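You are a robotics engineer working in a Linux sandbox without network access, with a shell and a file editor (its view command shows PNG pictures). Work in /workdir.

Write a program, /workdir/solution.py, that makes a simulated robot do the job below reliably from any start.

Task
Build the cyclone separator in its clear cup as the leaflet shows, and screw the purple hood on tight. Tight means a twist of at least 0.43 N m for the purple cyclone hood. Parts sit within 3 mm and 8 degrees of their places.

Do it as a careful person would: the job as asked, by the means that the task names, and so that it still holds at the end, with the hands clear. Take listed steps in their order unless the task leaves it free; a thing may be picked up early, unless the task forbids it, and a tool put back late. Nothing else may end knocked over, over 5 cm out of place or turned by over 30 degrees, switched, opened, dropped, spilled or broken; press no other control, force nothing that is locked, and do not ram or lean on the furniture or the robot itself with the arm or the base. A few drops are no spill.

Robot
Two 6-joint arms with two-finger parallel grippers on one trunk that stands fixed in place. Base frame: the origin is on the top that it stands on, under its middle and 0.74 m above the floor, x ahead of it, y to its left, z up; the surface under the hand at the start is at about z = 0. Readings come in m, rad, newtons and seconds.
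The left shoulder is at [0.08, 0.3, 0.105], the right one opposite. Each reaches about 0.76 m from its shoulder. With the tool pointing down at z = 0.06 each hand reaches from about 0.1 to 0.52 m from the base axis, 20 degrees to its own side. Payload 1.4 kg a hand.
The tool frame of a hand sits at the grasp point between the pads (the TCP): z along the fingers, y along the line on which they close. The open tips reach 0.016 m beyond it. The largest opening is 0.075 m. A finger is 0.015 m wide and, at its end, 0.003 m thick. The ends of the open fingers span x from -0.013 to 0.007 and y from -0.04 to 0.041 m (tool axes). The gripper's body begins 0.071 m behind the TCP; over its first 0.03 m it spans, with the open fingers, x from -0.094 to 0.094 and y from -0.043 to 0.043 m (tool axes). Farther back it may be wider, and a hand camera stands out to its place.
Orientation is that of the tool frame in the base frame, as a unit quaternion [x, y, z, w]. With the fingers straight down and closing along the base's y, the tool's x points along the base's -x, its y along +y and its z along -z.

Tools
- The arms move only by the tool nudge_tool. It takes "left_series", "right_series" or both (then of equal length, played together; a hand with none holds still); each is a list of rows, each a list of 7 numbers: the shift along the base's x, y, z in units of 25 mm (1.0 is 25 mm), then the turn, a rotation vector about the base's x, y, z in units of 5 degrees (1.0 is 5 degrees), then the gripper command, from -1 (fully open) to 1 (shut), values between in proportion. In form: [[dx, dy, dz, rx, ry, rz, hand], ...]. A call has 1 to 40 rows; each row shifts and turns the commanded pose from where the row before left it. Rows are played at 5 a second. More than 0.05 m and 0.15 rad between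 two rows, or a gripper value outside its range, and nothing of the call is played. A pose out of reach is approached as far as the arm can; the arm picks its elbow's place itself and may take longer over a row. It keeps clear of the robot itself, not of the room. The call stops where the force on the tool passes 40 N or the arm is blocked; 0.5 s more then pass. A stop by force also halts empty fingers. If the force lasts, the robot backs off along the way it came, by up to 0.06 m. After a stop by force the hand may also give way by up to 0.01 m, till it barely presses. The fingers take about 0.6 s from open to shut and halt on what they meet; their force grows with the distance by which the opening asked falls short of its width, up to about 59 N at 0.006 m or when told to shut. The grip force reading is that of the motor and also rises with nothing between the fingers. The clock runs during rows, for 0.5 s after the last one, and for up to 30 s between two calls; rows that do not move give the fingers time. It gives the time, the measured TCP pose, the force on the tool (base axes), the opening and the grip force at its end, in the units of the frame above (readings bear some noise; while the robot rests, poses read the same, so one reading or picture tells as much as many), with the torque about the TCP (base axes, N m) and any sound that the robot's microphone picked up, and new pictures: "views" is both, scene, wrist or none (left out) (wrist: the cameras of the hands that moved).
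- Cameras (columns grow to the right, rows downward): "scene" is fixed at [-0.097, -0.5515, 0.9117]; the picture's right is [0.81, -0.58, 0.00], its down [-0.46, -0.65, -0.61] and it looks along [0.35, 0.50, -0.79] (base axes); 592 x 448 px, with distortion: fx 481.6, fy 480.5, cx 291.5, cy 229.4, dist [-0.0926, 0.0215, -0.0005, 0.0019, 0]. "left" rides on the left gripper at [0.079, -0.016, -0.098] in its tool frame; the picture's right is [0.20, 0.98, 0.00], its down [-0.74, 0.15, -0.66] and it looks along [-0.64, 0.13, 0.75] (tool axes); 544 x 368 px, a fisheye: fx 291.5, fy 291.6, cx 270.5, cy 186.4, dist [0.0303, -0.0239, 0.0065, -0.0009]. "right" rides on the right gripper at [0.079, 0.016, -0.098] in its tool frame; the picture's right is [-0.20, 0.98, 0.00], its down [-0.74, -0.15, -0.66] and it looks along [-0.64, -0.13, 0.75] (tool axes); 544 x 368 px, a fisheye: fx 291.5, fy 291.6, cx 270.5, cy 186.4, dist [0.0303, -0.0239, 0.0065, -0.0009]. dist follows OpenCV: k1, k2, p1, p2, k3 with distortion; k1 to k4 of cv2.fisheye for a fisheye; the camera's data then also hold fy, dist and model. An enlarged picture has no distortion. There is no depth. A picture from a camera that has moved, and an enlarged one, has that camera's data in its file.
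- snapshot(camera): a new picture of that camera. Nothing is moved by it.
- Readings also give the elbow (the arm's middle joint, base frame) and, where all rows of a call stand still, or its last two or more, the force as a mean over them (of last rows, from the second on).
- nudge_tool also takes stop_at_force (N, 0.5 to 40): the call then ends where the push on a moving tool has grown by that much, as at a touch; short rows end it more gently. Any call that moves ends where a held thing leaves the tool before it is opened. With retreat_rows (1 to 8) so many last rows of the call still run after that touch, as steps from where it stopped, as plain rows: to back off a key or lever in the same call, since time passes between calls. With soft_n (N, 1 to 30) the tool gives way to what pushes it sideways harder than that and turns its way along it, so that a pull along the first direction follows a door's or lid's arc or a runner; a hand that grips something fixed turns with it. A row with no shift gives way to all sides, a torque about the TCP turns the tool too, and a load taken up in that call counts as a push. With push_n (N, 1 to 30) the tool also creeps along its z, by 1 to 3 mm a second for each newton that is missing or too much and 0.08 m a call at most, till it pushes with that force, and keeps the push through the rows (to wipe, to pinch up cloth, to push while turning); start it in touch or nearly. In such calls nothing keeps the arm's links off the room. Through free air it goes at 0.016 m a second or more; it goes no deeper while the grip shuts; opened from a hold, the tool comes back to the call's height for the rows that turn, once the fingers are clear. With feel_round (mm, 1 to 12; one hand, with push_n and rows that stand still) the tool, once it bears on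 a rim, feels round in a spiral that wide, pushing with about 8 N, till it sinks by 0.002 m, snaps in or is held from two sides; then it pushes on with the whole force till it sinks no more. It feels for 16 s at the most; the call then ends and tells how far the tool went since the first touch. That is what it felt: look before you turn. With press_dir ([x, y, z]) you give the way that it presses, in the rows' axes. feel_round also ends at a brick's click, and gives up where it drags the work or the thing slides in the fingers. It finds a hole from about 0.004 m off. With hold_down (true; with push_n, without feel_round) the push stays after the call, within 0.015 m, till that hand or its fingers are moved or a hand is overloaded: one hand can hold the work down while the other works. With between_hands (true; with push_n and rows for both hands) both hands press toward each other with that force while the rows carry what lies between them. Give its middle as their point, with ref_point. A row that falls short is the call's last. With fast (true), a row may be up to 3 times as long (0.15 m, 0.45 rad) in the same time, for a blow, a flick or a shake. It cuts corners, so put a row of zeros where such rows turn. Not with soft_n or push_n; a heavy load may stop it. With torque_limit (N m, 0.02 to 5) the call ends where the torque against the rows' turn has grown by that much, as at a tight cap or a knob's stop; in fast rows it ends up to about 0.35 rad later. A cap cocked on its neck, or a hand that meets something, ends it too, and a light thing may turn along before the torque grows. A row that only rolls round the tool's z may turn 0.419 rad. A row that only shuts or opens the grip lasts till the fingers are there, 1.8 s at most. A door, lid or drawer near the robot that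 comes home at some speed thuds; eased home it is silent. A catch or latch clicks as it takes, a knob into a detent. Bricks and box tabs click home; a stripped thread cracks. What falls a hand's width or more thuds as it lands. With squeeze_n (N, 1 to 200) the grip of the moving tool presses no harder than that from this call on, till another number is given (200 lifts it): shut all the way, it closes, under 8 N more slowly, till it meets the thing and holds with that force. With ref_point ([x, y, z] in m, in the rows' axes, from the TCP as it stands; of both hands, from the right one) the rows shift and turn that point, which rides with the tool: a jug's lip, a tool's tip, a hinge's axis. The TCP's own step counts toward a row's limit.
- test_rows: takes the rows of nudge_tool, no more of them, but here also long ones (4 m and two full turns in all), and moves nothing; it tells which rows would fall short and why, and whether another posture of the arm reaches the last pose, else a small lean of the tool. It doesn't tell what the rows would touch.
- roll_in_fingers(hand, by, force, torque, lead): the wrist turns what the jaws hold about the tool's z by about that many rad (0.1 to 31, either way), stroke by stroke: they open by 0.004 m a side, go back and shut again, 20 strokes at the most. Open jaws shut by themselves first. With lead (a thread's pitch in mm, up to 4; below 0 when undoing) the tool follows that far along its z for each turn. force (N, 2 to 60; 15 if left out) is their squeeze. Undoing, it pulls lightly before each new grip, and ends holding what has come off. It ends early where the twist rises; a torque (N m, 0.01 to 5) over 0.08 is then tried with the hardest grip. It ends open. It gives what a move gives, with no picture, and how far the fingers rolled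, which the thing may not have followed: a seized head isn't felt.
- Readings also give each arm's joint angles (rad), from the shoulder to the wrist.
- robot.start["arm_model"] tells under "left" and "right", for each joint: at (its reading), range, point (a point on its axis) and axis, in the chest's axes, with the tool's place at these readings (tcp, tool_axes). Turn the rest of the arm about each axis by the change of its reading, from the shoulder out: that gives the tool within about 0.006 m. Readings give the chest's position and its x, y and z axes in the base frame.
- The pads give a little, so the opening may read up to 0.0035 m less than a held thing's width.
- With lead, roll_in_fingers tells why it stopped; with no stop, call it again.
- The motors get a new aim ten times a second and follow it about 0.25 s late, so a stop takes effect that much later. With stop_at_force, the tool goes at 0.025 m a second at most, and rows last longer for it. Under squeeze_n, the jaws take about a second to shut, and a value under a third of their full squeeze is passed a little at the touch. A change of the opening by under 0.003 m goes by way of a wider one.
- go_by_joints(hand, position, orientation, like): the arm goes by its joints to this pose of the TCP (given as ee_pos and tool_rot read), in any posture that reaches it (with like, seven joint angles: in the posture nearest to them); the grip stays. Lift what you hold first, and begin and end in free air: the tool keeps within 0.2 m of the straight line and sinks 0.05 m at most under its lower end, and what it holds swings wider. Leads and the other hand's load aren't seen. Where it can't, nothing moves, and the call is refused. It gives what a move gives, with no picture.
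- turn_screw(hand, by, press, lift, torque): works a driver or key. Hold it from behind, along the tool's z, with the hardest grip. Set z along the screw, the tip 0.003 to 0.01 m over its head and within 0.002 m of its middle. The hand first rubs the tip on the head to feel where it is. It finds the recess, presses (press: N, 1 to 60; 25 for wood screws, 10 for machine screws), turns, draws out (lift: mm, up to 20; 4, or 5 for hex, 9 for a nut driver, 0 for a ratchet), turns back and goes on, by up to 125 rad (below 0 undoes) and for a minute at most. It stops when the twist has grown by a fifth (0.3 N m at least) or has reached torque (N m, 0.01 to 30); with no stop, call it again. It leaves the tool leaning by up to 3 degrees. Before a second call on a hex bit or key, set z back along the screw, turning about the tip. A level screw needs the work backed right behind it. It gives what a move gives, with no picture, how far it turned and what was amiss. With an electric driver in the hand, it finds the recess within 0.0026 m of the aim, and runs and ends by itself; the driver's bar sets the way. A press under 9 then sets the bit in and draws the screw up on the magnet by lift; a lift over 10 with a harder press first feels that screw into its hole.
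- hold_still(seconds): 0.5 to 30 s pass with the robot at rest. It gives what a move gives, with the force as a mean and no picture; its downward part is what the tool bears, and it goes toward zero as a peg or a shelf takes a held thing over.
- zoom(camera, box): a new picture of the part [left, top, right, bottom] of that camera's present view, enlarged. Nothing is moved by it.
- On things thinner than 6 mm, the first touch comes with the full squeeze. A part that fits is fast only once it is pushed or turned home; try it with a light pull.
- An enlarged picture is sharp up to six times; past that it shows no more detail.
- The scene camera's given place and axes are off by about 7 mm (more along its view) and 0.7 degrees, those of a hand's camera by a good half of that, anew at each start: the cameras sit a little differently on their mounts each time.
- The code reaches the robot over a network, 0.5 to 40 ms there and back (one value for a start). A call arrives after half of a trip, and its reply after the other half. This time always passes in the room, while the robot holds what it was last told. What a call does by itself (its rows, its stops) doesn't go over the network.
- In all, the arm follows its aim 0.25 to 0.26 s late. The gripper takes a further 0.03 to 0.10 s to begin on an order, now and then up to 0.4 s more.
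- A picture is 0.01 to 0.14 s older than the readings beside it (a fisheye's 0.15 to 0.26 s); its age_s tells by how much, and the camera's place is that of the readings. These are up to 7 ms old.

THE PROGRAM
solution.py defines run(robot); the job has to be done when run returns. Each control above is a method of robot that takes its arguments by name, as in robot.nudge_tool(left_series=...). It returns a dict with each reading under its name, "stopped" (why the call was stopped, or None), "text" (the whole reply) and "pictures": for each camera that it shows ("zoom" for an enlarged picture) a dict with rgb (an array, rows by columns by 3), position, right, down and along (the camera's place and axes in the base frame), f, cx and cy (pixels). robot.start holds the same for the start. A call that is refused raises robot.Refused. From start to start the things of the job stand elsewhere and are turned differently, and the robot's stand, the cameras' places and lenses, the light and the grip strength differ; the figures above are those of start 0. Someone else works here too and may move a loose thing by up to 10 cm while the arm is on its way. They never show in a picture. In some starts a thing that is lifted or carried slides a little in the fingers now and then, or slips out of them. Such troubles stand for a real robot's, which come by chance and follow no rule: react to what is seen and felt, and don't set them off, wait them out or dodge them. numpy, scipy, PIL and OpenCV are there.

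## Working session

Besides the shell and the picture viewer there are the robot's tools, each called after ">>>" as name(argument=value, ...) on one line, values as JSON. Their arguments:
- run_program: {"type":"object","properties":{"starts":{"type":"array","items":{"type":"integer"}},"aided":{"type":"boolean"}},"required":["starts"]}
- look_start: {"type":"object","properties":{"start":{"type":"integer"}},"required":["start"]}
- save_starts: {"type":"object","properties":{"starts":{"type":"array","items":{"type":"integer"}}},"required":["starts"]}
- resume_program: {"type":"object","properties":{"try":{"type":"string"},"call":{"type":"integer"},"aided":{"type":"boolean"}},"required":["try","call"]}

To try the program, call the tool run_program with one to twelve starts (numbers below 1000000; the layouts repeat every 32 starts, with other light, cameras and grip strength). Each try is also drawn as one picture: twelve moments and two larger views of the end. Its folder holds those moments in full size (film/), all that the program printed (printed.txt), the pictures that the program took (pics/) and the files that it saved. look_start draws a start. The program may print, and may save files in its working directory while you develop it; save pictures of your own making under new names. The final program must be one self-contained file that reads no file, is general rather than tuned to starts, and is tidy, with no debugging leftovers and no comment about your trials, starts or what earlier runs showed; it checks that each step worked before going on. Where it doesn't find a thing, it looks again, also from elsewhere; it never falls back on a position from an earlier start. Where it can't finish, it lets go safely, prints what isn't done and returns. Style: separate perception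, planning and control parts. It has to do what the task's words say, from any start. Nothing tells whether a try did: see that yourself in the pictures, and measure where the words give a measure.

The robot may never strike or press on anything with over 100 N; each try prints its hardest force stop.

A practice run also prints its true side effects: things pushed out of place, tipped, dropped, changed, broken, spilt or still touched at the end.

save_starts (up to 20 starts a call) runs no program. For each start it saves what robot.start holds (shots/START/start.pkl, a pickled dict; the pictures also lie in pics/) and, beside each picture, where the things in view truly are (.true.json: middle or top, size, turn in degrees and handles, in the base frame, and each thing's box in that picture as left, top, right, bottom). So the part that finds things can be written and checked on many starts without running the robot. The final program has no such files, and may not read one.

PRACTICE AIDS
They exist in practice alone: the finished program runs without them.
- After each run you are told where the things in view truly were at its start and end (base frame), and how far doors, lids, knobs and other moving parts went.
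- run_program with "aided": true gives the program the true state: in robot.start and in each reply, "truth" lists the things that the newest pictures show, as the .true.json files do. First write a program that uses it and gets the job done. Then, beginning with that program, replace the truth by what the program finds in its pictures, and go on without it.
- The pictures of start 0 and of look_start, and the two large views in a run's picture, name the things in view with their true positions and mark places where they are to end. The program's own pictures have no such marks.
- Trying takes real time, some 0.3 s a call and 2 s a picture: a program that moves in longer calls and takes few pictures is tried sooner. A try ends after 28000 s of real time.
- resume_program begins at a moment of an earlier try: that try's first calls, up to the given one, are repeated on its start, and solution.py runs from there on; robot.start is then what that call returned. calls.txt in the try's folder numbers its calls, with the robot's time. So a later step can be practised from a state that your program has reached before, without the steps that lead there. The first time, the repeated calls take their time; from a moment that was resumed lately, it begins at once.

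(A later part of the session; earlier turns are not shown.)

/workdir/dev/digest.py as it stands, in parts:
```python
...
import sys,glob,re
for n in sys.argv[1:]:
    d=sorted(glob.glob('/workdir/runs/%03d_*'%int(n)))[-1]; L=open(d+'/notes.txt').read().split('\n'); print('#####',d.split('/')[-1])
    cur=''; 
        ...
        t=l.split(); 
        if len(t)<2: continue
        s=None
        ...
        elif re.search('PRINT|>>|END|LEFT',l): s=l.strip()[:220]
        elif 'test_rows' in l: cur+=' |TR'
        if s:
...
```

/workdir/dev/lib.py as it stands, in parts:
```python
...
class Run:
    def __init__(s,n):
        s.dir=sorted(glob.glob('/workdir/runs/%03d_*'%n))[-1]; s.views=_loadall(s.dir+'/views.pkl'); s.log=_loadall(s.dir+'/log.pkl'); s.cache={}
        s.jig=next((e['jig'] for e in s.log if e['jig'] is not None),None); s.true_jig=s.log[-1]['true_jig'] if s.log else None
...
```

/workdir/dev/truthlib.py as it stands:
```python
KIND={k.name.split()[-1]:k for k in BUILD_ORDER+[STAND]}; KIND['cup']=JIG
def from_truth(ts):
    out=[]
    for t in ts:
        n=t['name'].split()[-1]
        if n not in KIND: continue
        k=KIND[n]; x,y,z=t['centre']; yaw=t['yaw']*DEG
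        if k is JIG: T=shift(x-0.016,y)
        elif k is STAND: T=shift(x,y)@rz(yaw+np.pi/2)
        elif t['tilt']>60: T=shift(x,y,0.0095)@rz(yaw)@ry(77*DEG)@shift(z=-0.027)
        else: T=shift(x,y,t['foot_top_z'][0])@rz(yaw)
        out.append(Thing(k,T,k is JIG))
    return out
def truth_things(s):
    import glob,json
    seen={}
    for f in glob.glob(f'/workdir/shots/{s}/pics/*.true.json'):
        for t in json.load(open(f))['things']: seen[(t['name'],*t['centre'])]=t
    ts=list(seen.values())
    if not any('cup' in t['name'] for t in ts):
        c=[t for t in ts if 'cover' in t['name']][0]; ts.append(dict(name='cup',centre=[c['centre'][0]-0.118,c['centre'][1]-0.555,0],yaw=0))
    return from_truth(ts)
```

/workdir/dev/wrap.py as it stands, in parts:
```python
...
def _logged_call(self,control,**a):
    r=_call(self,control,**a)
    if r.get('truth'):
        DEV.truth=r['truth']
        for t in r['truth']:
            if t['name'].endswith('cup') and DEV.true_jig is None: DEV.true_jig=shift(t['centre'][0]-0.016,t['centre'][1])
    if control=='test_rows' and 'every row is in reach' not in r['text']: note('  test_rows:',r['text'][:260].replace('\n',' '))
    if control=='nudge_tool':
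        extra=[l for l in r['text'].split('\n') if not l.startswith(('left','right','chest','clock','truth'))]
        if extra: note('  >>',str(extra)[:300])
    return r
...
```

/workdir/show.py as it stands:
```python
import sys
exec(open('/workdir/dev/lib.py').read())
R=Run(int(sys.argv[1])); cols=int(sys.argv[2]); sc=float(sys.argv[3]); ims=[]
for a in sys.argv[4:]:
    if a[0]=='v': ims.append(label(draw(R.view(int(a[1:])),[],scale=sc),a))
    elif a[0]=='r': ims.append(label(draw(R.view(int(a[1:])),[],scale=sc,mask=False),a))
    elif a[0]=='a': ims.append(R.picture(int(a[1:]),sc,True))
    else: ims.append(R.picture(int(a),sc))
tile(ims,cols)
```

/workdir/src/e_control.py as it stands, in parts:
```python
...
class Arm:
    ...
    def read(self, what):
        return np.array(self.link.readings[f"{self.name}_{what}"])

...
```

```bash
cd /workdir; python3 - <<'EOF'
s=open('dev/digest.py').read()
s=s.replace("for n in sys.argv[1:]:\n    d=sorted(glob.glob('/workdir/runs/%03d_*'%int(n)))[-1]; L=","for d in [d for n in sys.argv[1:] for d in sorted(glob.glob('/workdir/runs/%03d_start%s'%(int(n.split('.')[0]),n.split('.')[1] if '.' in n else '*')))]:\n    L=")
s=s.replace("elif 'test_rows' in l: cur+=' |TR'","elif 'test_rows' in l: cur+='^'")
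open('dev/digest.py','w').write(s)
s=open('dev/lib.py').read()
s=s.replace("s.dir=sorted(glob.glob('/workdir/runs/%03d_*'%n))[-1];","n=str(n).split('.')+['*']; s.dir=sorted(glob.glob('/workdir/runs/%03d_start%s'%(int(n[0]),n[1])))[-1];")
open('dev/lib.py','w').write(s)
s=open('show.py').read().replace("Run(int(sys.argv[1]))","Run(sys.argv[1])"); open('show.py','w').write(s)
EOF
cat > notes.sh <<'EOF'
#!/bin/bash
# notes.sh RUN.START from to : all note lines between two sim times
f=$(ls -d /workdir/runs/$(printf %03d ${1%.*})_start${1#*.})/notes.txt
awk -v a=$2 -v b=$3 '$1+0>=a && $1+0<=b' $f | sed 's/measure_//; s/ [0-9.]*s / /; s/ real / r/' | tr -s ' ' | cut -c1-${4:-170}
EOF
python3 dev/digest.py 25
```

```text
##### 025_start33
cal resid  1.9 0.7 1.3 2.4 0.6 1.0
cal resid  1.9 0.9 1.6 0.9 1.0 2.9
64.9 survey 116s real 120 base [-7.6 14.1 0.0] true offset [-7.2 13.8 0.0 0.0 0.0 0.1]
^^^^
64.9 TUBE l c0.8 p20 |l.76 |h.75 |h.83 |a.74 |T z0.8 |a.72 |s.84 292 65 48
93.1 SKIRT l c0.2 p20 |l.82 |h.83 |h.82 |a.76 |T z0.4 |a.73 |s.79 291 65 59
118.4 SHROUD l c0.1 p20 |l.75 |h.76 |h.77 |a.77 |T z-0.4 |a.73 |s.75 292 65 84
140.8 DECK l c0.4 p20 |l.81 |h.77 |h.75 |a.66 |T z-0.8 |a.63 |s.80 292 66 102
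165.0 CONE l c0.1 p25 |l.69
176.3   >> ['stopped in row 5 (left hand): the held thing left the tool; the commanded pose is now the measured one']
176.3 PRINT The yellow cyclone cone: the left arm was stopped: stopped in row 5 (left hand): the held thing left the tool; the commanded pose is now the measured one.
180.1 CONE l c0.2 p25 |l.69 |h.65 |h.65 |a.74 |T z-1.5 |a.62 |s.82 324 47 95
206.1 CONE l c0.2 p20 |l.68 |h.65 |h.66 |a.66 |T z-1.1 |a.68 |s.80 263 83 95^^^^^^
233.5 CONE l c1.6 p25 |l.69 |h.68 |h.68(#171 mv[-0.2, -0.6, -11.8, 0.7, -0.9, -0.0] err[-1.9 -1.3 0.7]) |a.62 |T z-1.0 |a.66 |s.82 263 47 95
268.5 PRINT The yellow cyclone cone: it does not sit right.
^^^^^^^^^^^
270.9 CONE l c5.6 p20 |l.74 |h.66 |h.63 |a.63 |T z-0.2 |a.65 |s.82 323 82 95
300.3 CONE l c7.7 p30 |l.70 |h.69
312.8 PRINT The yellow cyclone cone: it cannot be put in as it is held.
 |h.63 |T z-2.0 |s.66 258 -178 37
330.4 CONE l c8.3 p35 |l.67 |h.65 |h.68 |a.63 |T z-1.0 |a.59 |s.73 293 102 95
361.1 CONE r c15.0 p45 |l.74
383.2 PRINT The yellow cyclone cone: the fingers closed to 30 mm.
^^^^^^^^^
386.9 CONE r c12.5 p35 |l.61 |h.66
397.2 PRINT The yellow cyclone cone: it cannot be put in as it is held.
^ |h.72 |T z-0.6 |s.63 257 -180 37^^^^^^^^^^^
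414.4 CONE r c12.2 p35 |l.66 |h.69 |h.65 |a.50 |T z0.9 |a.59 |s.75 293 31 95
441.5 CONE r c13.1 p50 |l.87
458.1 PRINT The yellow cyclone cone: the fingers closed to 30 mm.
463.6 PRINT Stopped: the right arm fell short. Not done: yellow cyclone cone, blue vortex disc, small pleated cartridge, purple cyclone hood; the hood is not screwed tight.
470.0 END real 975
Mz 0 
##### 025_start34
cal resid  0.8 1.7 1.4 0.7 0.8 0.5
cal resid  0.5 1.0 0.4 0.8 0.6 1.0
71.8 survey 117s real 121 base [11.2 -8.3 0.0] true offset [12.2 -8.7 0.0 0.0 0.0 0.3]
71.8 TUBE r c0.0 p20 |l.79 |h.77 |h.81 |a.71 |T z-0.0 |a.70 |s.82 292 -85 48
97.5 SKIRT r c0.4 p20 |l.80 |h.81 |h.82 |a.71 |T z-0.4 |a.68 |s.80 293 -85 59^^^^^^^^^^^^
122.8 SHROUD r c0.8 p20 |l.73 |h.76 |h.75 |a.67 |T z-0.5 |a.69 |s.71 292 -85 84^^^^^^^^^^^^
145.3 PRINT The white cone deck: neither hand can get at it.
^^^^^^^^^^^^
150.1 PRINT The white cone deck: neither hand can get at it.
^^^^^^^^^^^^
154.3 PRINT The white cone deck: neither hand can get at it.
^^^^^^^^^^^^
158.4 PRINT The white cone deck: neither hand can get at it.
^^^^^^^^^^^^
160.7 PRINT The white cone deck: neither hand can get at it.
^^^^^^^^^^^^
163.2 PRINT The white cone deck: neither hand can get at it.
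^^^^^^^^^^^^
165.8 PRINT The white cone deck: neither hand can get at it.
^^^^^^^^^^^^
168.2 PRINT The white cone deck: neither hand can get at it.
170.5 PRINT Stopped: the white cone deck could not be put in its place. Not done: white cone deck, yellow cyclone cone, blue vortex disc, small pleated cartridge, purple cyclone hood; the hood is not screwed tight.
174.7 END real 344
Mz 0 
##### 025_start35
cal resid  0.8 0.9 0.9 1.1 0.9 0.5
cal resid  0.7 0.3 1.0 1.2 1.3 0.5
65.2 survey 113s real 118 base [13.8 -3.9 0.0] true offset [13.8 -3.2 0.0 0.0 0.0 0.0]
65.2 TUBE r c0.3 p20 |l.78 |h.74 |h.83 |a.71 |T z0.2 |a.70 |s.83 292 -136 48
90.4 SKIRT r c0.3 p20 |l.80 |h.81 |h.83 |a.70 |T z0.3 |a.65(#76 mv[1.2, -0.2, 3.1] err) |s.74 293 -134 59
116.4 SHROUD r c0.8 p20 |l.73 |h.77 |h.76 |a.67 |T z-0.0 |a.66 |s.74 293 -135 84^^^^^^^^^^^^
138.5 DECK r c2.6 p40 |l.79 |h.73 |h.71 |a.69 |T z-0.5 |a.63 |s.78 293 -134 102
161.9 CONE r c0.1 p20 |l.72 |h.58 |h.63 |a.68 |T z-0.6 |a.67 |s.81 323 -116 95
188.2 CONE r c0.2 p20 |l.60 |h.66 |h.65 |a.63 |T z-0.8 |a.66 |s.77 263 -152 95^^^^^^^^^^^^
217.1 CONE r c2.7 p30 |l.75 |h.66 |h.68 |a.65 |T z-1.7 |a.64 |s.78 293 -171 95
242.9 CONE r c1.3 p15 |l.75 |h.64 |h.60 |a.69 |T z0.1 |a.65 |s.78 292 -100 95
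271.1 CONE r c7.3 p-0 |l.77 |h.64 |h.65 |a.58 |T z0.1 |a.60 |s.81 323 -152 95
299.6 CONE r c8.1 p30 |l.72 |h.65
310.9 PRINT The yellow cyclone cone: it cannot be put in as it is held.
 |h.64 |T z-1.8 |s.64(#199 mv[0.3, 1.0, -0.4, -0.6, -0.4, 0.0] err[0.7 -3.6 2.5]) 256 -376 37^
330.2 CONE r c8.4 p-5 |l.76 |h.54 |h.60 |a.57 |T z0.3 |a.56 |s.79 262 -118 95
361.7 DISC r c0.1 p20 |l.76 |h.71 |h.71 |a.60 |T z0.4 |a.65 |s.72 293 -135 131
388.0 CARTRIDGE r c0.3 p20 |l.74(#226 mv[0.3, -3.5, 3.2, -0.9, -0.1, 0.0] err[0.2 -5.2 3.2]) |h.71(#228 mv[-0.4, 0.8, -0.0, 0.0, 0.2, -0.0] err[0.4 -4.3 3.5]) |h.72 |a.64 |T z-0.3 |a.56 |s.73 294 -135 141
418.8 HOOD r c1.0 p30 |l.65 |h.57 |h.57 |a.00 |T z1.0 |a.00 |s.58 292 -135 138
531.0 END real 1560
Mz 24 0.08 0.06 0.08 0.08 0.10 0.10 0.21 0.70
##### 025_start36
2.1   >> ['head pan, tilt: [-0.103, 1.007]']
5.0   >> ['head pan, tilt: [-0.103, 1.007]']
8.2   >> ['head pan, tilt: [-0.103, 1.007]']
10.6   >> ['head pan, tilt: [-0.103, 1.007]']
16.2   >> ['head pan, tilt: [-0.103, 1.007]']
^^^
19.9   >> ['head pan, tilt: [-0.103, 1.007]']
24.6   >> ['head pan, tilt: [-0.103, 1.007]']
28.1   >> ['head pan, tilt: [-0.103, 1.007]']
31.4   >> ['head pan, tilt: [-0.103, 1.007]']
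34.4   >> ['head pan, tilt: [-0.103, 1.007]']
cal resid  1.0 0.4 1.7 0.9 2.6 1.8
40.4   >> ['head pan, tilt: [-0.103, 1.007]']
43.6   >> ['head pan, tilt: [-0.103, 1.007]']
47.0   >> ['head pan, tilt: [-0.103, 1.007]']
51.4   >> ['head pan, tilt: [-0.103, 1.007]']
55.4   >> ['head pan, tilt: [-0.103, 1.007]']
58.8   >> ['head pan, tilt: [-0.103, 1.007]']
62.0   >> ['head pan, tilt: [-0.103, 1.007]']
cal resid  1.2 0.8 1.8 0.9 0.8 1.1
62.0 survey 112s real 117 base [7.0 7.9 0.0] true offset [7.8 7.1 0.0 0.0 0.0 0.5]
62.0 TUBE r c0.5 p20
72.1   >> ['head pan, tilt: [-0.103, 1.007]']
 |l.71
74.2   >> ['head pan, tilt: [-0.103, 1.007]']
75.5   >> ['head pan, tilt: [-0.103, 1.007]']
77.0   >> ['head pan, tilt: [-0.103, 1.007]']
 |h.64
81.1   >> ['head pan, tilt: [-0.103, 1.007]']
83.2   >> ['head pan, tilt: [-0.103, 1.007]']
 |h.78 |a.63
84.6   >> ['head pan, tilt: [-0.103, 1.007]']
85.9   >> ['head pan, tilt: [-0.103, 1.007]']
87.5   >> ['head pan, tilt: [-0.103, 1.007]']
 |T z-0.3
88.2   >> ['head pan, tilt: [-0.103, 1.007]']
89.5   >> ['head pan, tilt: [-0.103, 1.007]']
91.3   >> ['head pan, tilt: [-0.103, 1.007]']
 |a.65 |s.78 292 -34 48^^^^^^^^^^^^
91.3 SKIRT r c2.6 p40
95.8   >> ['head pan, tilt: [-0.103, 1.007]']
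 |l.79
98.0   >> ['head pan, tilt: [-0.103, 1.007]']
99.4   >> ['head pan, tilt: [-0.103, 1.007]']
100.9   >> ['head pan, tilt: [-0.103, 1.007]']
 |h.78
104.8   >> ['head pan, tilt: [-0.103, 1.007]']
106.0   >> ['head pan, tilt: [-0.103, 1.007]']
 |h.80 |a.54
107.5   >> ['head pan, tilt: [-0.103, 1.007]']
108.9   >> ['head pan, tilt: [-0.103, 1.007]']
110.2   >> ['head pan, tilt: [-0.103, 1.007]']
111.5   >> ['head pan, tilt: [-0.103, 1.007]']
112.9   >> ['head pan, tilt: [-0.103, 1.007]']
113.8   >> ['head pan, tilt: [-0.103, 1.007]']
114.8   >> ['head pan, tilt: [-0.103, 1.007]']
115.7   >> ['head pan, tilt: [-0.103, 1.007]']
 |T z-0.1
116.4   >> ['head pan, tilt: [-0.103, 1.007]']
117.8   >> ['head pan, tilt: [-0.103, 1.007]']
119.5   >> ['head pan, tilt: [-0.103, 1.007]']
 |a.63 |s.75 293 -33 59
119.5 SHROUD l c0.3 p20
124.8   >> ['head pan, tilt: [-0.103, 1.007]']
128.1   >> ['head pan, tilt: [-0.103, 1.007]']
 |l.72
130.4   >> ['head pan, tilt: [-0.103, 1.007]']
131.7   >> ['head pan, tilt: [-0.103, 1.007]']
133.2   >> ['head pan, tilt: [-0.103, 1.007]']
 |h.75
137.9   >> ['head pan, tilt: [-0.103, 1.007]']
139.0   >> ['head pan, tilt: [-0.103, 1.007]']
 |h.75 |a.65
140.8   >> ['head pan, tilt: [-0.103, 1.007]']
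142.1   >> ['head pan, tilt: [-0.103, 1.007]']
143.5   >> ['head pan, tilt: [-0.103, 1.007]']
144.8   >> ['head pan, tilt: [-0.103, 1.007]']
 |T z2.1
145.6   >> ['head pan, tilt: [-0.103, 1.007]']
146.9   >> ['head pan, tilt: [-0.103, 1.007]']
148.6   >> ['head pan, tilt: [-0.103, 1.007]']
 |a.60 |s.72 292 -35 84
148.6 DECK l c0.3 p20
152.6   >> ['head pan, tilt: [-0.103, 1.007]']
 |l.81
154.9   >> ['head pan, tilt: [-0.103, 1.007]']
156.2   >> ['head pan, tilt: [-0.103, 1.007]']
157.8   >> ['head pan, tilt: [-0.103, 1.007]']
 |h.75
162.8   >> ['head pan, tilt: [-0.103, 1.007]']
163.9   >> ['head pan, tilt: [-0.103, 1.007]']
 |h.74 |a.60
165.5   >> ['head pan, tilt: [-0.103, 1.007]']
166.8   >> ['head pan, tilt: [-0.103, 1.007]']
168.2   >> ['head pan, tilt: [-0.103, 1.007]']
 |T z-0.3
168.9   >> ['head pan, tilt: [-0.103, 1.007]']
170.2   >> ['head pan, tilt: [-0.103, 1.007]']
172.0   >> ['head pan, tilt: [-0.103, 1.007]']
 |a.57 |s.81 293 -36 102
172.0 CONE l c0.2 p25
176.2   >> ['head pan, tilt: [-0.103, 1.007]']
 |l.68
178.2   >> ['head pan, tilt: [-0.103, 1.007]']
181.0   >> ['head pan, tilt: [-0.103, 1.007]']
182.5   >> ['head pan, tilt: [-0.103, 1.007]']
 |h.66
185.4   >> ['head pan, tilt: [-0.103, 1.007]']
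187.2   >> ['head pan, tilt: [-0.103, 1.007]']
 |h.66 |a.58
188.8   >> ['head pan, tilt: [-0.103, 1.007]']
190.2   >> ['head pan, tilt: [-0.103, 1.007]']
191.5   >> ['head pan, tilt: [-0.103, 1.007]']
192.9   >> ['head pan, tilt: [-0.103, 1.007]']
 |T z-0.9
193.6   >> ['head pan, tilt: [-0.103, 1.007]']
195.0   >> ['head pan, tilt: [-0.103, 1.007]']
196.7   >> ['head pan, tilt: [-0.103, 1.007]']
 |a.59 |s.77 262 -19 95
196.7 CONE l c0.4 p25
200.6   >> ['head pan, tilt: [-0.103, 1.007]']
 |l.68
202.9   >> ['head pan, tilt: [-0.103, 1.007]']
205.6   >> ['head pan, tilt: [-0.103, 1.007]']
207.2   >> ['head pan, tilt: [-0.103, 1.007]']
 |h.63
211.3   >> ['head pan, tilt: [-0.103, 1.007]']
213.2   >> ['head pan, tilt: [-0.103, 1.007]']
 |h.65 |a.61
214.9   >> ['head pan, tilt: [-0.103, 1.007]']
216.3   >> ['head pan, tilt: [-0.103, 1.007]']
217.6   >> ['head pan, tilt: [-0.103, 1.007]']
219.0   >> ['head pan, tilt: [-0.103, 1.007]']
219.9   >> ['head pan, tilt: [-0.103, 1.007]']
220.8   >> ['head pan, tilt: [-0.103, 1.007]']
 |T z0.4
221.6   >> ['head pan, tilt: [-0.103, 1.007]']
222.9   >> ['head pan, tilt: [-0.103, 1.007]']
224.7   >> ['head pan, tilt: [-0.103, 1.007]']
 |a.64 |s.81 324 -53 95^^^^^^^^^^^^
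224.7 CONE l c2.8 p40
229.5   >> ['head pan, tilt: [-0.103, 1.007]']
 |l.69
231.9   >> ['head pan, tilt: [-0.103, 1.007]']
232.8   >> ['head pan, tilt: [-0.103, 1.007]']
235.6   >> ['head pan, tilt: [-0.103, 1.007]']
237.5   >> ['head pan, tilt: [-0.103, 1.007]']
 |h.70(#158 mv[3.0, 0.8, 0.8, -0.0, -0.5, -0.0] err[-0.9 -1.2 -5.4])
240.8   >> ['head pan, tilt: [-0.103, 1.007]']
242.3   >> ['head pan, tilt: [-0.103, 1.007]']
 |h.69 |a.57
244.1   >> ['head pan, tilt: [-0.103, 1.007]']
245.5   >> ['head pan, tilt: [-0.103, 1.007]']
246.8   >> ['head pan, tilt: [-0.103, 1.007]']
248.2   >> ['head pan, tilt: [-0.103, 1.007]']
249.1   >> ['head pan, tilt: [-0.103, 1.007]']
250.0   >> ['head pan, tilt: [-0.103, 1.007]']
 |T z-0.2
250.8   >> ['head pan, tilt: [-0.103, 1.007]']
252.1   >> ['head pan, tilt: [-0.103, 1.007]']
254.1   >> ['head pan, tilt: [-0.103, 1.007]']
 |a.63 |s.81 290 -1 95
254.1 CONE r c1.0 p40
261.0   >> ['head pan, tilt: [-0.103, 1.007]']
265.0   >> ['head pan, tilt: [-0.103, 1.007]']
 |l.71
267.2   >> ['head pan, tilt: [-0.103, 1.007]']
269.9   >> ['head pan, tilt: [-0.103, 1.007]']
271.5   >> ['head pan, tilt: [-0.103, 1.007]']
 |h.69
274.6   >> ['head pan, tilt: [-0.103, 1.007]']
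276.2   >> ['head pan, tilt: [-0.103, 1.007]']
 |h.61 |a.53
278.4   >> ['head pan, tilt: [-0.103, 1.007]']
279.3   >> ['head pan, tilt: [-0.103, 1.007]']
280.6   >> ['head pan, tilt: [-0.103, 1.007]']
282.0   >> ['head pan, tilt: [-0.103, 1.007]']
283.3   >> ['head pan, tilt: [-0.103, 1.007]']
284.5   >> ['head pan, tilt: [-0.103, 1.007]']
285.4   >> ['head pan, tilt: [-0.103, 1.007]']
286.3   >> ['head pan, tilt: [-0.103, 1.007]']
 |T z0.1
287.1   >> ['head pan, tilt: [-0.103, 1.007]']
288.4   >> ['head pan, tilt: [-0.103, 1.007]']
290.2   >> ['head pan, tilt: [-0.103, 1.007]']
 |a.53 |s.72 260 -53 95
290.2 CONE r c8.1 p55
295.1   >> ['head pan, tilt: [-0.103, 1.007]']
 |l.74
297.2   >> ['head pan, tilt: [-0.103, 1.007]']
299.9   >> ['head pan, tilt: [-0.103, 1.007]']
301.5   >> ['head pan, tilt: [-0.103, 1.007]']
 |h.81
301.5 PRINT The yellow cyclone cone: it cannot be put in as it is held.
309.1   >> ['head pan, tilt: [-0.103, 1.007]']
310.2   >> ['head pan, tilt: [-0.103, 1.007]']
 |h.83
311.7   >> ['head pan, tilt: [-0.103, 1.007]']
312.6   >> ['head pan, tilt: [-0.103, 1.007]']
313.6   >> ['head pan, tilt: [-0.103, 1.007]']
314.7   >> ['head pan, tilt: [-0.103, 1.007]']
316.1   >> ['head pan, tilt: [-0.103, 1.007]']
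317.4   >> ['head pan, tilt: [-0.103, 1.007]']
318.7   >> ['head pan, tilt: [-0.103, 1.007]']
319.9   >> ['head pan, tilt: [-0.103, 1.007]']
320.8   >> ['head pan, tilt: [-0.103, 1.007]']
321.8   >> ['head pan, tilt: [-0.103, 1.007]']
 |T z-1.8
322.5   >> ['head pan, tilt: [-0.103, 1.007]']
323.8   >> ['head pan, tilt: [-0.103, 1.007]']
327.2   >> ['head pan, tilt: [-0.103, 1.007]']
 |s.72 178 -162 37
327.2 CONE r c8.4 p35
330.7   >> ['head pan, tilt: [-0.103, 1.007]']
 |l.65
333.1   >> ['head pan, tilt: [-0.103, 1.007]']
336.1   >> ['head pan, tilt: [-0.103, 1.007]']
337.6   >> ['head pan, tilt: [-0.103, 1.007]']
 |h.68
344.0   >> ['head pan, tilt: [-0.103, 1.007]']
345.8   >> ['head pan, tilt: [-0.103, 1.007]']
 |h.69 |a.53
347.6   >> ['head pan, tilt: [-0.103, 1.007]']
348.9   >> ['head pan, tilt: [-0.103, 1.007]']
350.2   >> ['head pan, tilt: [-0.103, 1.007]']
351.6   >> ['head pan, tilt: [-0.103, 1.007]']
352.5   >> ['head pan, tilt: [-0.103, 1.007]']
353.5   >> ['head pan, tilt: [-0.103, 1.007]']
354.4   >> ['head pan, tilt: [-0.103, 1.007]']
 |T z-0.8
355.2   >> ['head pan, tilt: [-0.103, 1.007]']
356.3   >> ['head pan, tilt: [-0.103, 1.007]']
358.2   >> ['head pan, tilt: [-0.103, 1.007]']
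 |a.51 |s.71 292 -70 95
358.2 CONE r c10.8 p10
365.0   >> ['head pan, tilt: [-0.103, 1.007]']
 |l.70
367.2   >> ['head pan, tilt: [-0.103, 1.007]']
370.0   >> ['head pan, tilt: [-0.103, 1.007]']
371.5   >> ['head pan, tilt: [-0.103, 1.007]']
 |h.63
376.6   >> ['head pan, tilt: [-0.103, 1.007]']
378.4   >> ['head pan, tilt: [-0.103, 1.007]']
 |h.62 |a.56
380.7   >> ['head pan, tilt: [-0.103, 1.007]']
382.0   >> ['head pan, tilt: [-0.103, 1.007]']
383.4   >> ['head pan, tilt: [-0.103, 1.007]']
384.7   >> ['head pan, tilt: [-0.103, 1.007]']
 |T z0.7
385.4   >> ['head pan, tilt: [-0.103, 1.007]']
386.8   >> ['head pan, tilt: [-0.103, 1.007]']
388.5   >> ['head pan, tilt: [-0.103, 1.007]']
 |a.54 |s.78 321 -17 95
388.5 DISC r c0.2 p20
392.3   >> ['head pan, tilt: [-0.103, 1.007]']
 |l.73
394.5   >> ['head pan, tilt: [-0.103, 1.007]']
395.9   >> ['head pan, tilt: [-0.103, 1.007]']
397.4   >> ['head pan, tilt: [-0.103, 1.007]']
 |h.69
402.6   >> ['head pan, tilt: [-0.103, 1.007]']
403.8   >> ['head pan, tilt: [-0.103, 1.007]']
 |h.68 |a.60
405.6   >> ['head pan, tilt: [-0.103, 1.007]']
406.9   >> ['head pan, tilt: [-0.103, 1.007]']
408.1   >> ['head pan, tilt: [-0.103, 1.007]']
 |T z-0.4
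408.8   >> ['head pan, tilt: [-0.103, 1.007]']
410.3   >> ['head pan, tilt: [-0.103, 1.007]']
412.1   >> ['head pan, tilt: [-0.103, 1.007]']
 |a.61 |s.69 291 -35 131
412.1 CARTRIDGE r c0.1 p20
416.6   >> ['head pan, tilt: [-0.103, 1.007]']
 |l.67
418.7   >> ['head pan, tilt: [-0.103, 1.007]']
420.1   >> ['head pan, tilt: [-0.103, 1.007]']
421.6   >> ['head pan, tilt: [-0.103, 1.007]']
 |h.65
426.1   >> ['head pan, tilt: [-0.103, 1.007]']
427.3   >> ['head pan, tilt: [-0.103, 1.007]']
 |h.66 |a.64
429.0   >> ['head pan, tilt: [-0.103, 1.007]']
430.4   >> ['head pan, tilt: [-0.103, 1.007]']
431.7   >> ['head pan, tilt: [-0.103, 1.007]']
433.0   >> ['head pan, tilt: [-0.103, 1.007]']
 |T z0.6
433.8   >> ['head pan, tilt: [-0.103, 1.007]']
435.1   >> ['head pan, tilt: [-0.103, 1.007]']
436.8   >> ['head pan, tilt: [-0.103, 1.007]']
 |a.64 |s.68 291 -34 141
436.8 HOOD r c0.7 p25
441.4   >> ['head pan, tilt: [-0.103, 1.007]']
 |l.56
443.6   >> ['head pan, tilt: [-0.103, 1.007]']
444.5   >> ['head pan, tilt: [-0.103, 1.007]']
445.9   >> ['head pan, tilt: [-0.103, 1.007]']
447.4   >> ['head pan, tilt: [-0.103, 1.007]']
 |h.54
454.4   >> ['head pan, tilt: [-0.103, 1.007]']
456.6   >> ['head pan, tilt: [-0.103, 1.007]']
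 |h.51(#239 mv[-0.0, -0.2, 0.0, -0.2, 0.1, 0.0] err[0.1 0.1 0.9]) |a.82
458.9   >> ['head pan, tilt: [-0.103, 1.007]']
459.8   >> ['head pan, tilt: [-0.103, 1.007]']
461.2   >> ['head pan, tilt: [-0.103, 1.007]']
462.5   >> ['head pan, tilt: [-0.103, 1.007]']
463.9   >> ['head pan, tilt: [-0.103, 1.007]']
465.0   >> ['head pan, tilt: [-0.103, 1.007]']
465.9   >> ['head pan, tilt: [-0.103, 1.007]']
466.9   >> ['head pan, tilt: [-0.103, 1.007]']
 |T z0.4
467.6   >> ['head pan, tilt: [-0.103, 1.007]']
469.0   >> ['head pan, tilt: [-0.103, 1.007]']
470.7   >> ['head pan, tilt: [-0.103, 1.007]']
 |a.00 |s.58 292 -35 138
473.8   >> ['head pan, tilt: [-0.103, 1.007]']
475.7   >> ['head pan, tilt: [-0.103, 1.007]']
477.1   >> ['head pan, tilt: [-0.103, 1.007]']
478.6   >> ['head pan, tilt: [-0.103, 1.007]']
480.4   >> ['head pan, tilt: [-0.103, 1.007]']
481.9   >> ['head pan, tilt: [-0.103, 1.007]']
483.4   >> ['head pan, tilt: [-0.103, 1.007]']
485.2   >> ['head pan, tilt: [-0.103, 1.007]']
485.9   >> ['head pan, tilt: [-0.103, 1.007]']
487.3   >> ['head pan, tilt: [-0.103, 1.007]']
491.2   >> ['head pan, tilt: [-0.103, 1.007]']
492.5   >> ['head pan, tilt: [-0.103, 1.007]']
494.1   >> ['head pan, tilt: [-0.103, 1.007]']
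495.6   >> ['head pan, tilt: [-0.103, 1.007]']
497.1   >> ['head pan, tilt: [-0.103, 1.007]']
498.7   >> ['head pan, tilt: [-0.103, 1.007]']
500.2   >> ['head pan, tilt: [-0.103, 1.007]']
501.0   >> ['head pan, tilt: [-0.103, 1.007]']
502.3   >> ['head pan, tilt: [-0.103, 1.007]']
506.3   >> ['head pan, tilt: [-0.103, 1.007]']
507.8   >> ['head pan, tilt: [-0.103, 1.007]']
509.4   >> ['head pan, tilt: [-0.103, 1.007]']
510.9   >> ['head pan, tilt: [-0.103, 1.007]']
512.5   >> ['head pan, tilt: [-0.103, 1.007]']
514.0   >> ['head pan, tilt: [-0.103, 1.007]']
515.5   >> ['head pan, tilt: [-0.103, 1.007]']
516.3   >> ['head pan, tilt: [-0.103, 1.007]']
517.6   >> ['head pan, tilt: [-0.103, 1.007]']
521.6   >> ['head pan, tilt: [-0.103, 1.007]']
522.9   >> ['head pan, tilt: [-0.103, 1.007]']
524.5   >> ['head pan, tilt: [-0.103, 1.007]']
526.0   >> ['head pan, tilt: [-0.103, 1.007]']
527.5   >> ['head pan, tilt: [-0.103, 1.007]']
529.1   >> ['head pan, tilt: [-0.103, 1.007]']
530.8   >> ['head pan, tilt: [-0.103, 1.007]']
532.0   >> ['head pan, tilt: [-0.103, 1.007]']
532.7   >> ['head pan, tilt: [-0.103, 1.007]']
534.0   >> ['head pan, tilt: [-0.103, 1.007]']
538.0   >> ['head pan, tilt: [-0.103, 1.007]']
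539.5   >> ['head pan, tilt: [-0.103, 1.007]']
541.1   >> ['head pan, tilt: [-0.103, 1.007]']
542.6   >> ['head pan, tilt: [-0.103, 1.007]']
544.0   >> ['head pan, tilt: [-0.103, 1.007]']
544.7   >> ['head pan, tilt: [-0.103, 1.007]']
546.0   >> ['head pan, tilt: [-0.103, 1.007]']
547.8   >> ['head pan, tilt: [-0.103, 1.007]']
551.8   >> ['head pan, tilt: [-0.103, 1.007]']
551.8 END real 1622
Mz 24 0.12 0.15 0.06 0.05 0.08 0.11 0.32 0.69
```

```bash
cd /workdir; sed -i "s/'chest','clock','truth'/'chest','clock','truth','head'/" dev/wrap.py; sed -i "s/        if len(t)<2: continue/        if len(t)<2 or 'head pan' in l: continue/" dev/digest.py; sed -i 's/| sed .s\/measure_/| grep -v "head pan" &/' notes.sh
cat runs/025_*/notes.txt | grep test_rows | cut -c9-300 | sed 's/[0-9.]\+/N/g' | sort | uniq -c | sort -rn | head; ./notes.sh 25.34 143 146 330 | grep test_rows | head -3;  ./notes.sh 25.33 165 181 | grep -v test_rows;  ./notes.sh 25.33 243 269 | grep -v test_rows
```

```text
    109  test_rows: left hand would fall short: row N (row N: the arm would meet the other arm; short by N m and N rad; no clear posture reaches the last pose from here; it does with the tool turned by [-N, N, -N] rad about the base axes)
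     14  test_rows: left hand would fall short: row N (row N: the arm would meet the other arm; short by N m and N rad; no clear posture reaches the last pose from here)
     13  test_rows: left hand would fall short: row N, N, N, N (row N: joint N at its end (N is at the shoulder); short by N m and N rad; no clear posture reaches the last pose from here; it does with the tool turned by [-N, N, -N] rad about the base axes)
     12  test_rows: right hand would fall short: row N (row N: the arm would meet the other arm; short by N m and N rad; no clear posture reaches the last pose from here; it does with the tool turned by [N, -N, -N] rad about the base axes)
     10  test_rows: left hand would fall short: row N, N, N, N (row N: joint N at its end (N is at the shoulder); short by N m and N rad; another posture of the arm reaches the last pose)
      8  test_rows: right hand would fall short: row N (row N: the arm would meet the other arm; short by N m and N rad; no clear posture reaches the last pose from here)
      8  test_rows: left hand would fall short: row N, N, N, N (row N: joint N at its end (N is at the shoulder); short by N m and N rad; no clear posture reaches the last pose from here)
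      6  test_rows: right hand would fall short: row N (row N: the arm would meet the other arm; short by N m and N rad; no clear posture reaches the last pose from here; it does with the tool turned by [N, -N, N] rad about the base axes)
      4  test_rows: left hand would fall short: row N (row N: the arm would meet the other arm; short by N m and N rad; no clear posture reaches the last pose from here; it does with the tool turned by [N, -N, N] rad about the base axes)
      3  test_rows: right hand would fall short: row N, N, N (row N: the arm would meet the other arm; short by N m and N rad; another posture of the arm reaches the last pose)
 145.3 test_rows: left hand would fall short: row 4 (row 4: the arm would meet the other arm; short by 0.088 m and 0.192 rad; no clear posture reaches the last pose from here; it does with the tool turned by [-0.227, 0.436, -0.175] rad about the base axes)
 145.3 test_rows: left hand would fall short: row 4 (row 4: the arm would meet the other arm; short by 0.081 m and 0.192 rad; no clear posture reaches the last pose from here; it does with the tool turned by [-0.209, 0.419, -0.209] rad about the base axes)
 145.3 test_rows: left hand would fall short: row 4 (row 4: the arm would meet the other arm; short by 0.094 m and 0.209 rad; no clear posture reaches the last pose from here)
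 165.0 l v0.06 at [270 94 161] err [0.5 -0.7 2.5 -0.4 -0.4 -0.0] F [-1 -1 -1] Mz -0.03 w 25.5
 165.0 #113 assembly v100 sup 0.63 n 962 top moves [-0.2 0.9 1.2] [-0.3 0.3 -0.1]
 165.0 #114 seated v100 deck sup 0.80 n 472 moved [-0.0 -0.1 0.1 0.1 -0.3 0.1] err[-0.0 -0.3 1.3] tilt 0.1/0 yaw 0.0 true[292 66 102]
 165.0 == choose_move r317 YELLOW CYCLONE CONE left cost 0.1 pitch 25 final True[72 9 111 34 87 0][43 4 101 49 88 2]
 169.4 l v0.20 at [162 -20 96] err [1.3 -1.0 -2.1 0.3 -0.1 0.2] F [-0 1 1] Mz -0.01 w 46.1
 169.4 #125 loose v111 cone sup 0.69 n 373 moved [-0.4 -0.5 -1.0 0.2 0.3 0.0] err[-0.5 -0.9 -0.8] tilt 0.3/0 true[175 -56 27]
 171.3 l v0.06 at [165 -37 58] err [-0.0 0.4 1.2 -0.2 0.1 -0.1] F [-0 0 0] Mz 0.01 w 46.1
 176.3 >> ['stopped in row 5 (left hand): the held thing left the tool; the commanded pose is now the measured one']
 176.3 l v0.06 at [164 -37 82] err [-0.5 -0.3 1.3 -0.1 -0.1 -0.1] F [-0 0 -0] Mz 0.00 w 0.4
 176.3 PRINT The yellow cyclone cone: the left arm was stopped: stopped in row 5 (left hand): the held thing left the tool; the commanded pose is now the measured one.
 180.1 l v0.06 at [161 -19 124] err [0.8 -0.4 1.8 -0.4 -0.3 0.1] F [0 -0 -1] Mz -0.02 w 11.0
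 180.1 #136 find v121 yellow cyclone cone 1 of 1 [167 -44 27]
 180.1 == choose_move r342 YELLOW CYCLONE CONE left cost 0.2 pitch 25 final True[72 9 111 33 87 0][43 4 101 49 88 2]
 243.7 l v0.06 at [371 -33 78] err [0.1 -0.3 -1.7 0.1 0.1 0.0] F [-1 0 -1] Mz 0.03 w 22.8
 243.7 #170 held v154 cone sup 0.68 n 277 moved [-1.4 1.2 1.1 -1.1 0.2 0.0] err[-1.8 0.3 2.7] tilt 1.0/1 true[385 -48 49]
 251.2 l v0.15 at [255 66 194] err [1.0 -2.9 1.2 -0.2 0.2 0.1] F [0 0 1] Mz -0.01 w 22.1
 252.7 l v0.06 at [258 64 157] err [0.4 -1.2 -1.6 -0.1 0.3 0.0] F [0 0 1] Mz -0.04 w 22.1
 252.7 #171 held v155 cone sup 0.68 n 309 moved [-0.2 -0.6 -11.8 0.7 -0.9 -0.0] err[-1.9 -1.3 0.7] tilt 0.8/0 true[263 46 118]
 252.7 #172 assembly v156 sup 0.62 n 839 top moves [0.4 -0.5 1.8] [0.0 0.1 -0.2]
 254.5 l v0.03 at [259 67 168] err [-0.4 1.1 -0.3 0.4 0.0 -0.0] F [-1 1 -1] Mz 0.03 w 22.1
 255.5 l v0.03 at [261 64 169] err [2.4 -1.5 1.2 -0.4 -0.2 0.1] F [0 -1 1] Mz -0.03 w 22.1
 256.4 l v0.03 at [261 66 168] err [2.1 0.1 0.2 -0.0 -0.4 0.3] F [3 -1 2] Mz 0.01 w 22.1
 257.4 l v0.03 at [259 67 168] err [0.5 0.9 0.3 0.1 -0.1 -0.2] F [1 -1 0] Mz 0.00 w 22.1
 258.7 l v0.03T at [258 66 157] err [-0.7 0.3 0.7 0.4 0.2 -0.4] F [2 -1 0] Mz -0.05 w 22.1
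 260.2 l v0.03T at [258 66 144] err [-0.8 0.1 1.9 0.3 0.1 -0.5] F [2 -1 1] Mz 0.01 w 22.1
 261.8 l v0.03T at [258 66 135] err [-1.3 0.4 6.4 -0.5 0.3 -0.0] F [1 0 3] Mz -0.06 w 22.1
 262.7 l v0.03 at [259 65 135] err [0.2 -1.1 1.6 -0.5 0.2 0.0] F [-2 2 -1] Mz -0.04 w 22.1
 263.6 l v0.03 at [259 65 134] err [-0.3 -0.7 0.9 -0.3 0.2 0.0] F [1 1 2] Mz -0.03 w 22.1
 264.6 l v0.03 at [259 65 134] err [-0.3 -0.7 0.9 -0.3 0.2 0.0] F [0 -0 3] Mz -0.05 w 22.1
 264.6 == lower r514 True z -1.0
 268.5 l v0.06 at [258 65 179] err [-0.7 -0.1 -0.2 -0.2 -0.0 -0.0] F [-2 0 -1] Mz -0.03 w 33.3
 268.5 #173 assembly v157 sup 0.66 n 665 top moves [0.4 -0.0 2.2] [0.1 0.1 -0.2]
 268.5 #174 seated v157 cone sup 0.82 n 86 moved [-0.2 -2.6 -2.0 -1.0 -0.4 0.0] err[-1.6 -2.3 0.2] tilt 1.0/0 true[263 47 95]
 268.5 PRINT The yellow cyclone cone: it does not sit right.
```

```bash
cd /workdir; ls; wc -l src/*; cat build.sh
```

```text
__pycache__
build.sh
dev
dump.py
mk.sh
mont.py
notes.sh
pics
runs
shots
show.py
solution.py
src
start0
   222 src/a_geometry.py
   306 src/b_shapes.py
   324 src/c1_views.py
   246 src/c2_finding.py
   341 src/d_planning.py
   216 src/e_control.py
   324 src/f_scouting.py
   237 src/g_job.py
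  2216 total
#!/bin/bash
cd /workdir; cat src/[a-g]*.py > solution.py
if [ "$1" != final ]; then cat dev/wrap.py >> solution.py; [ -n "$2" ] && cat "$2" >> solution.py; fi
python3 -m py_compile solution.py && wc -l solution.py
```

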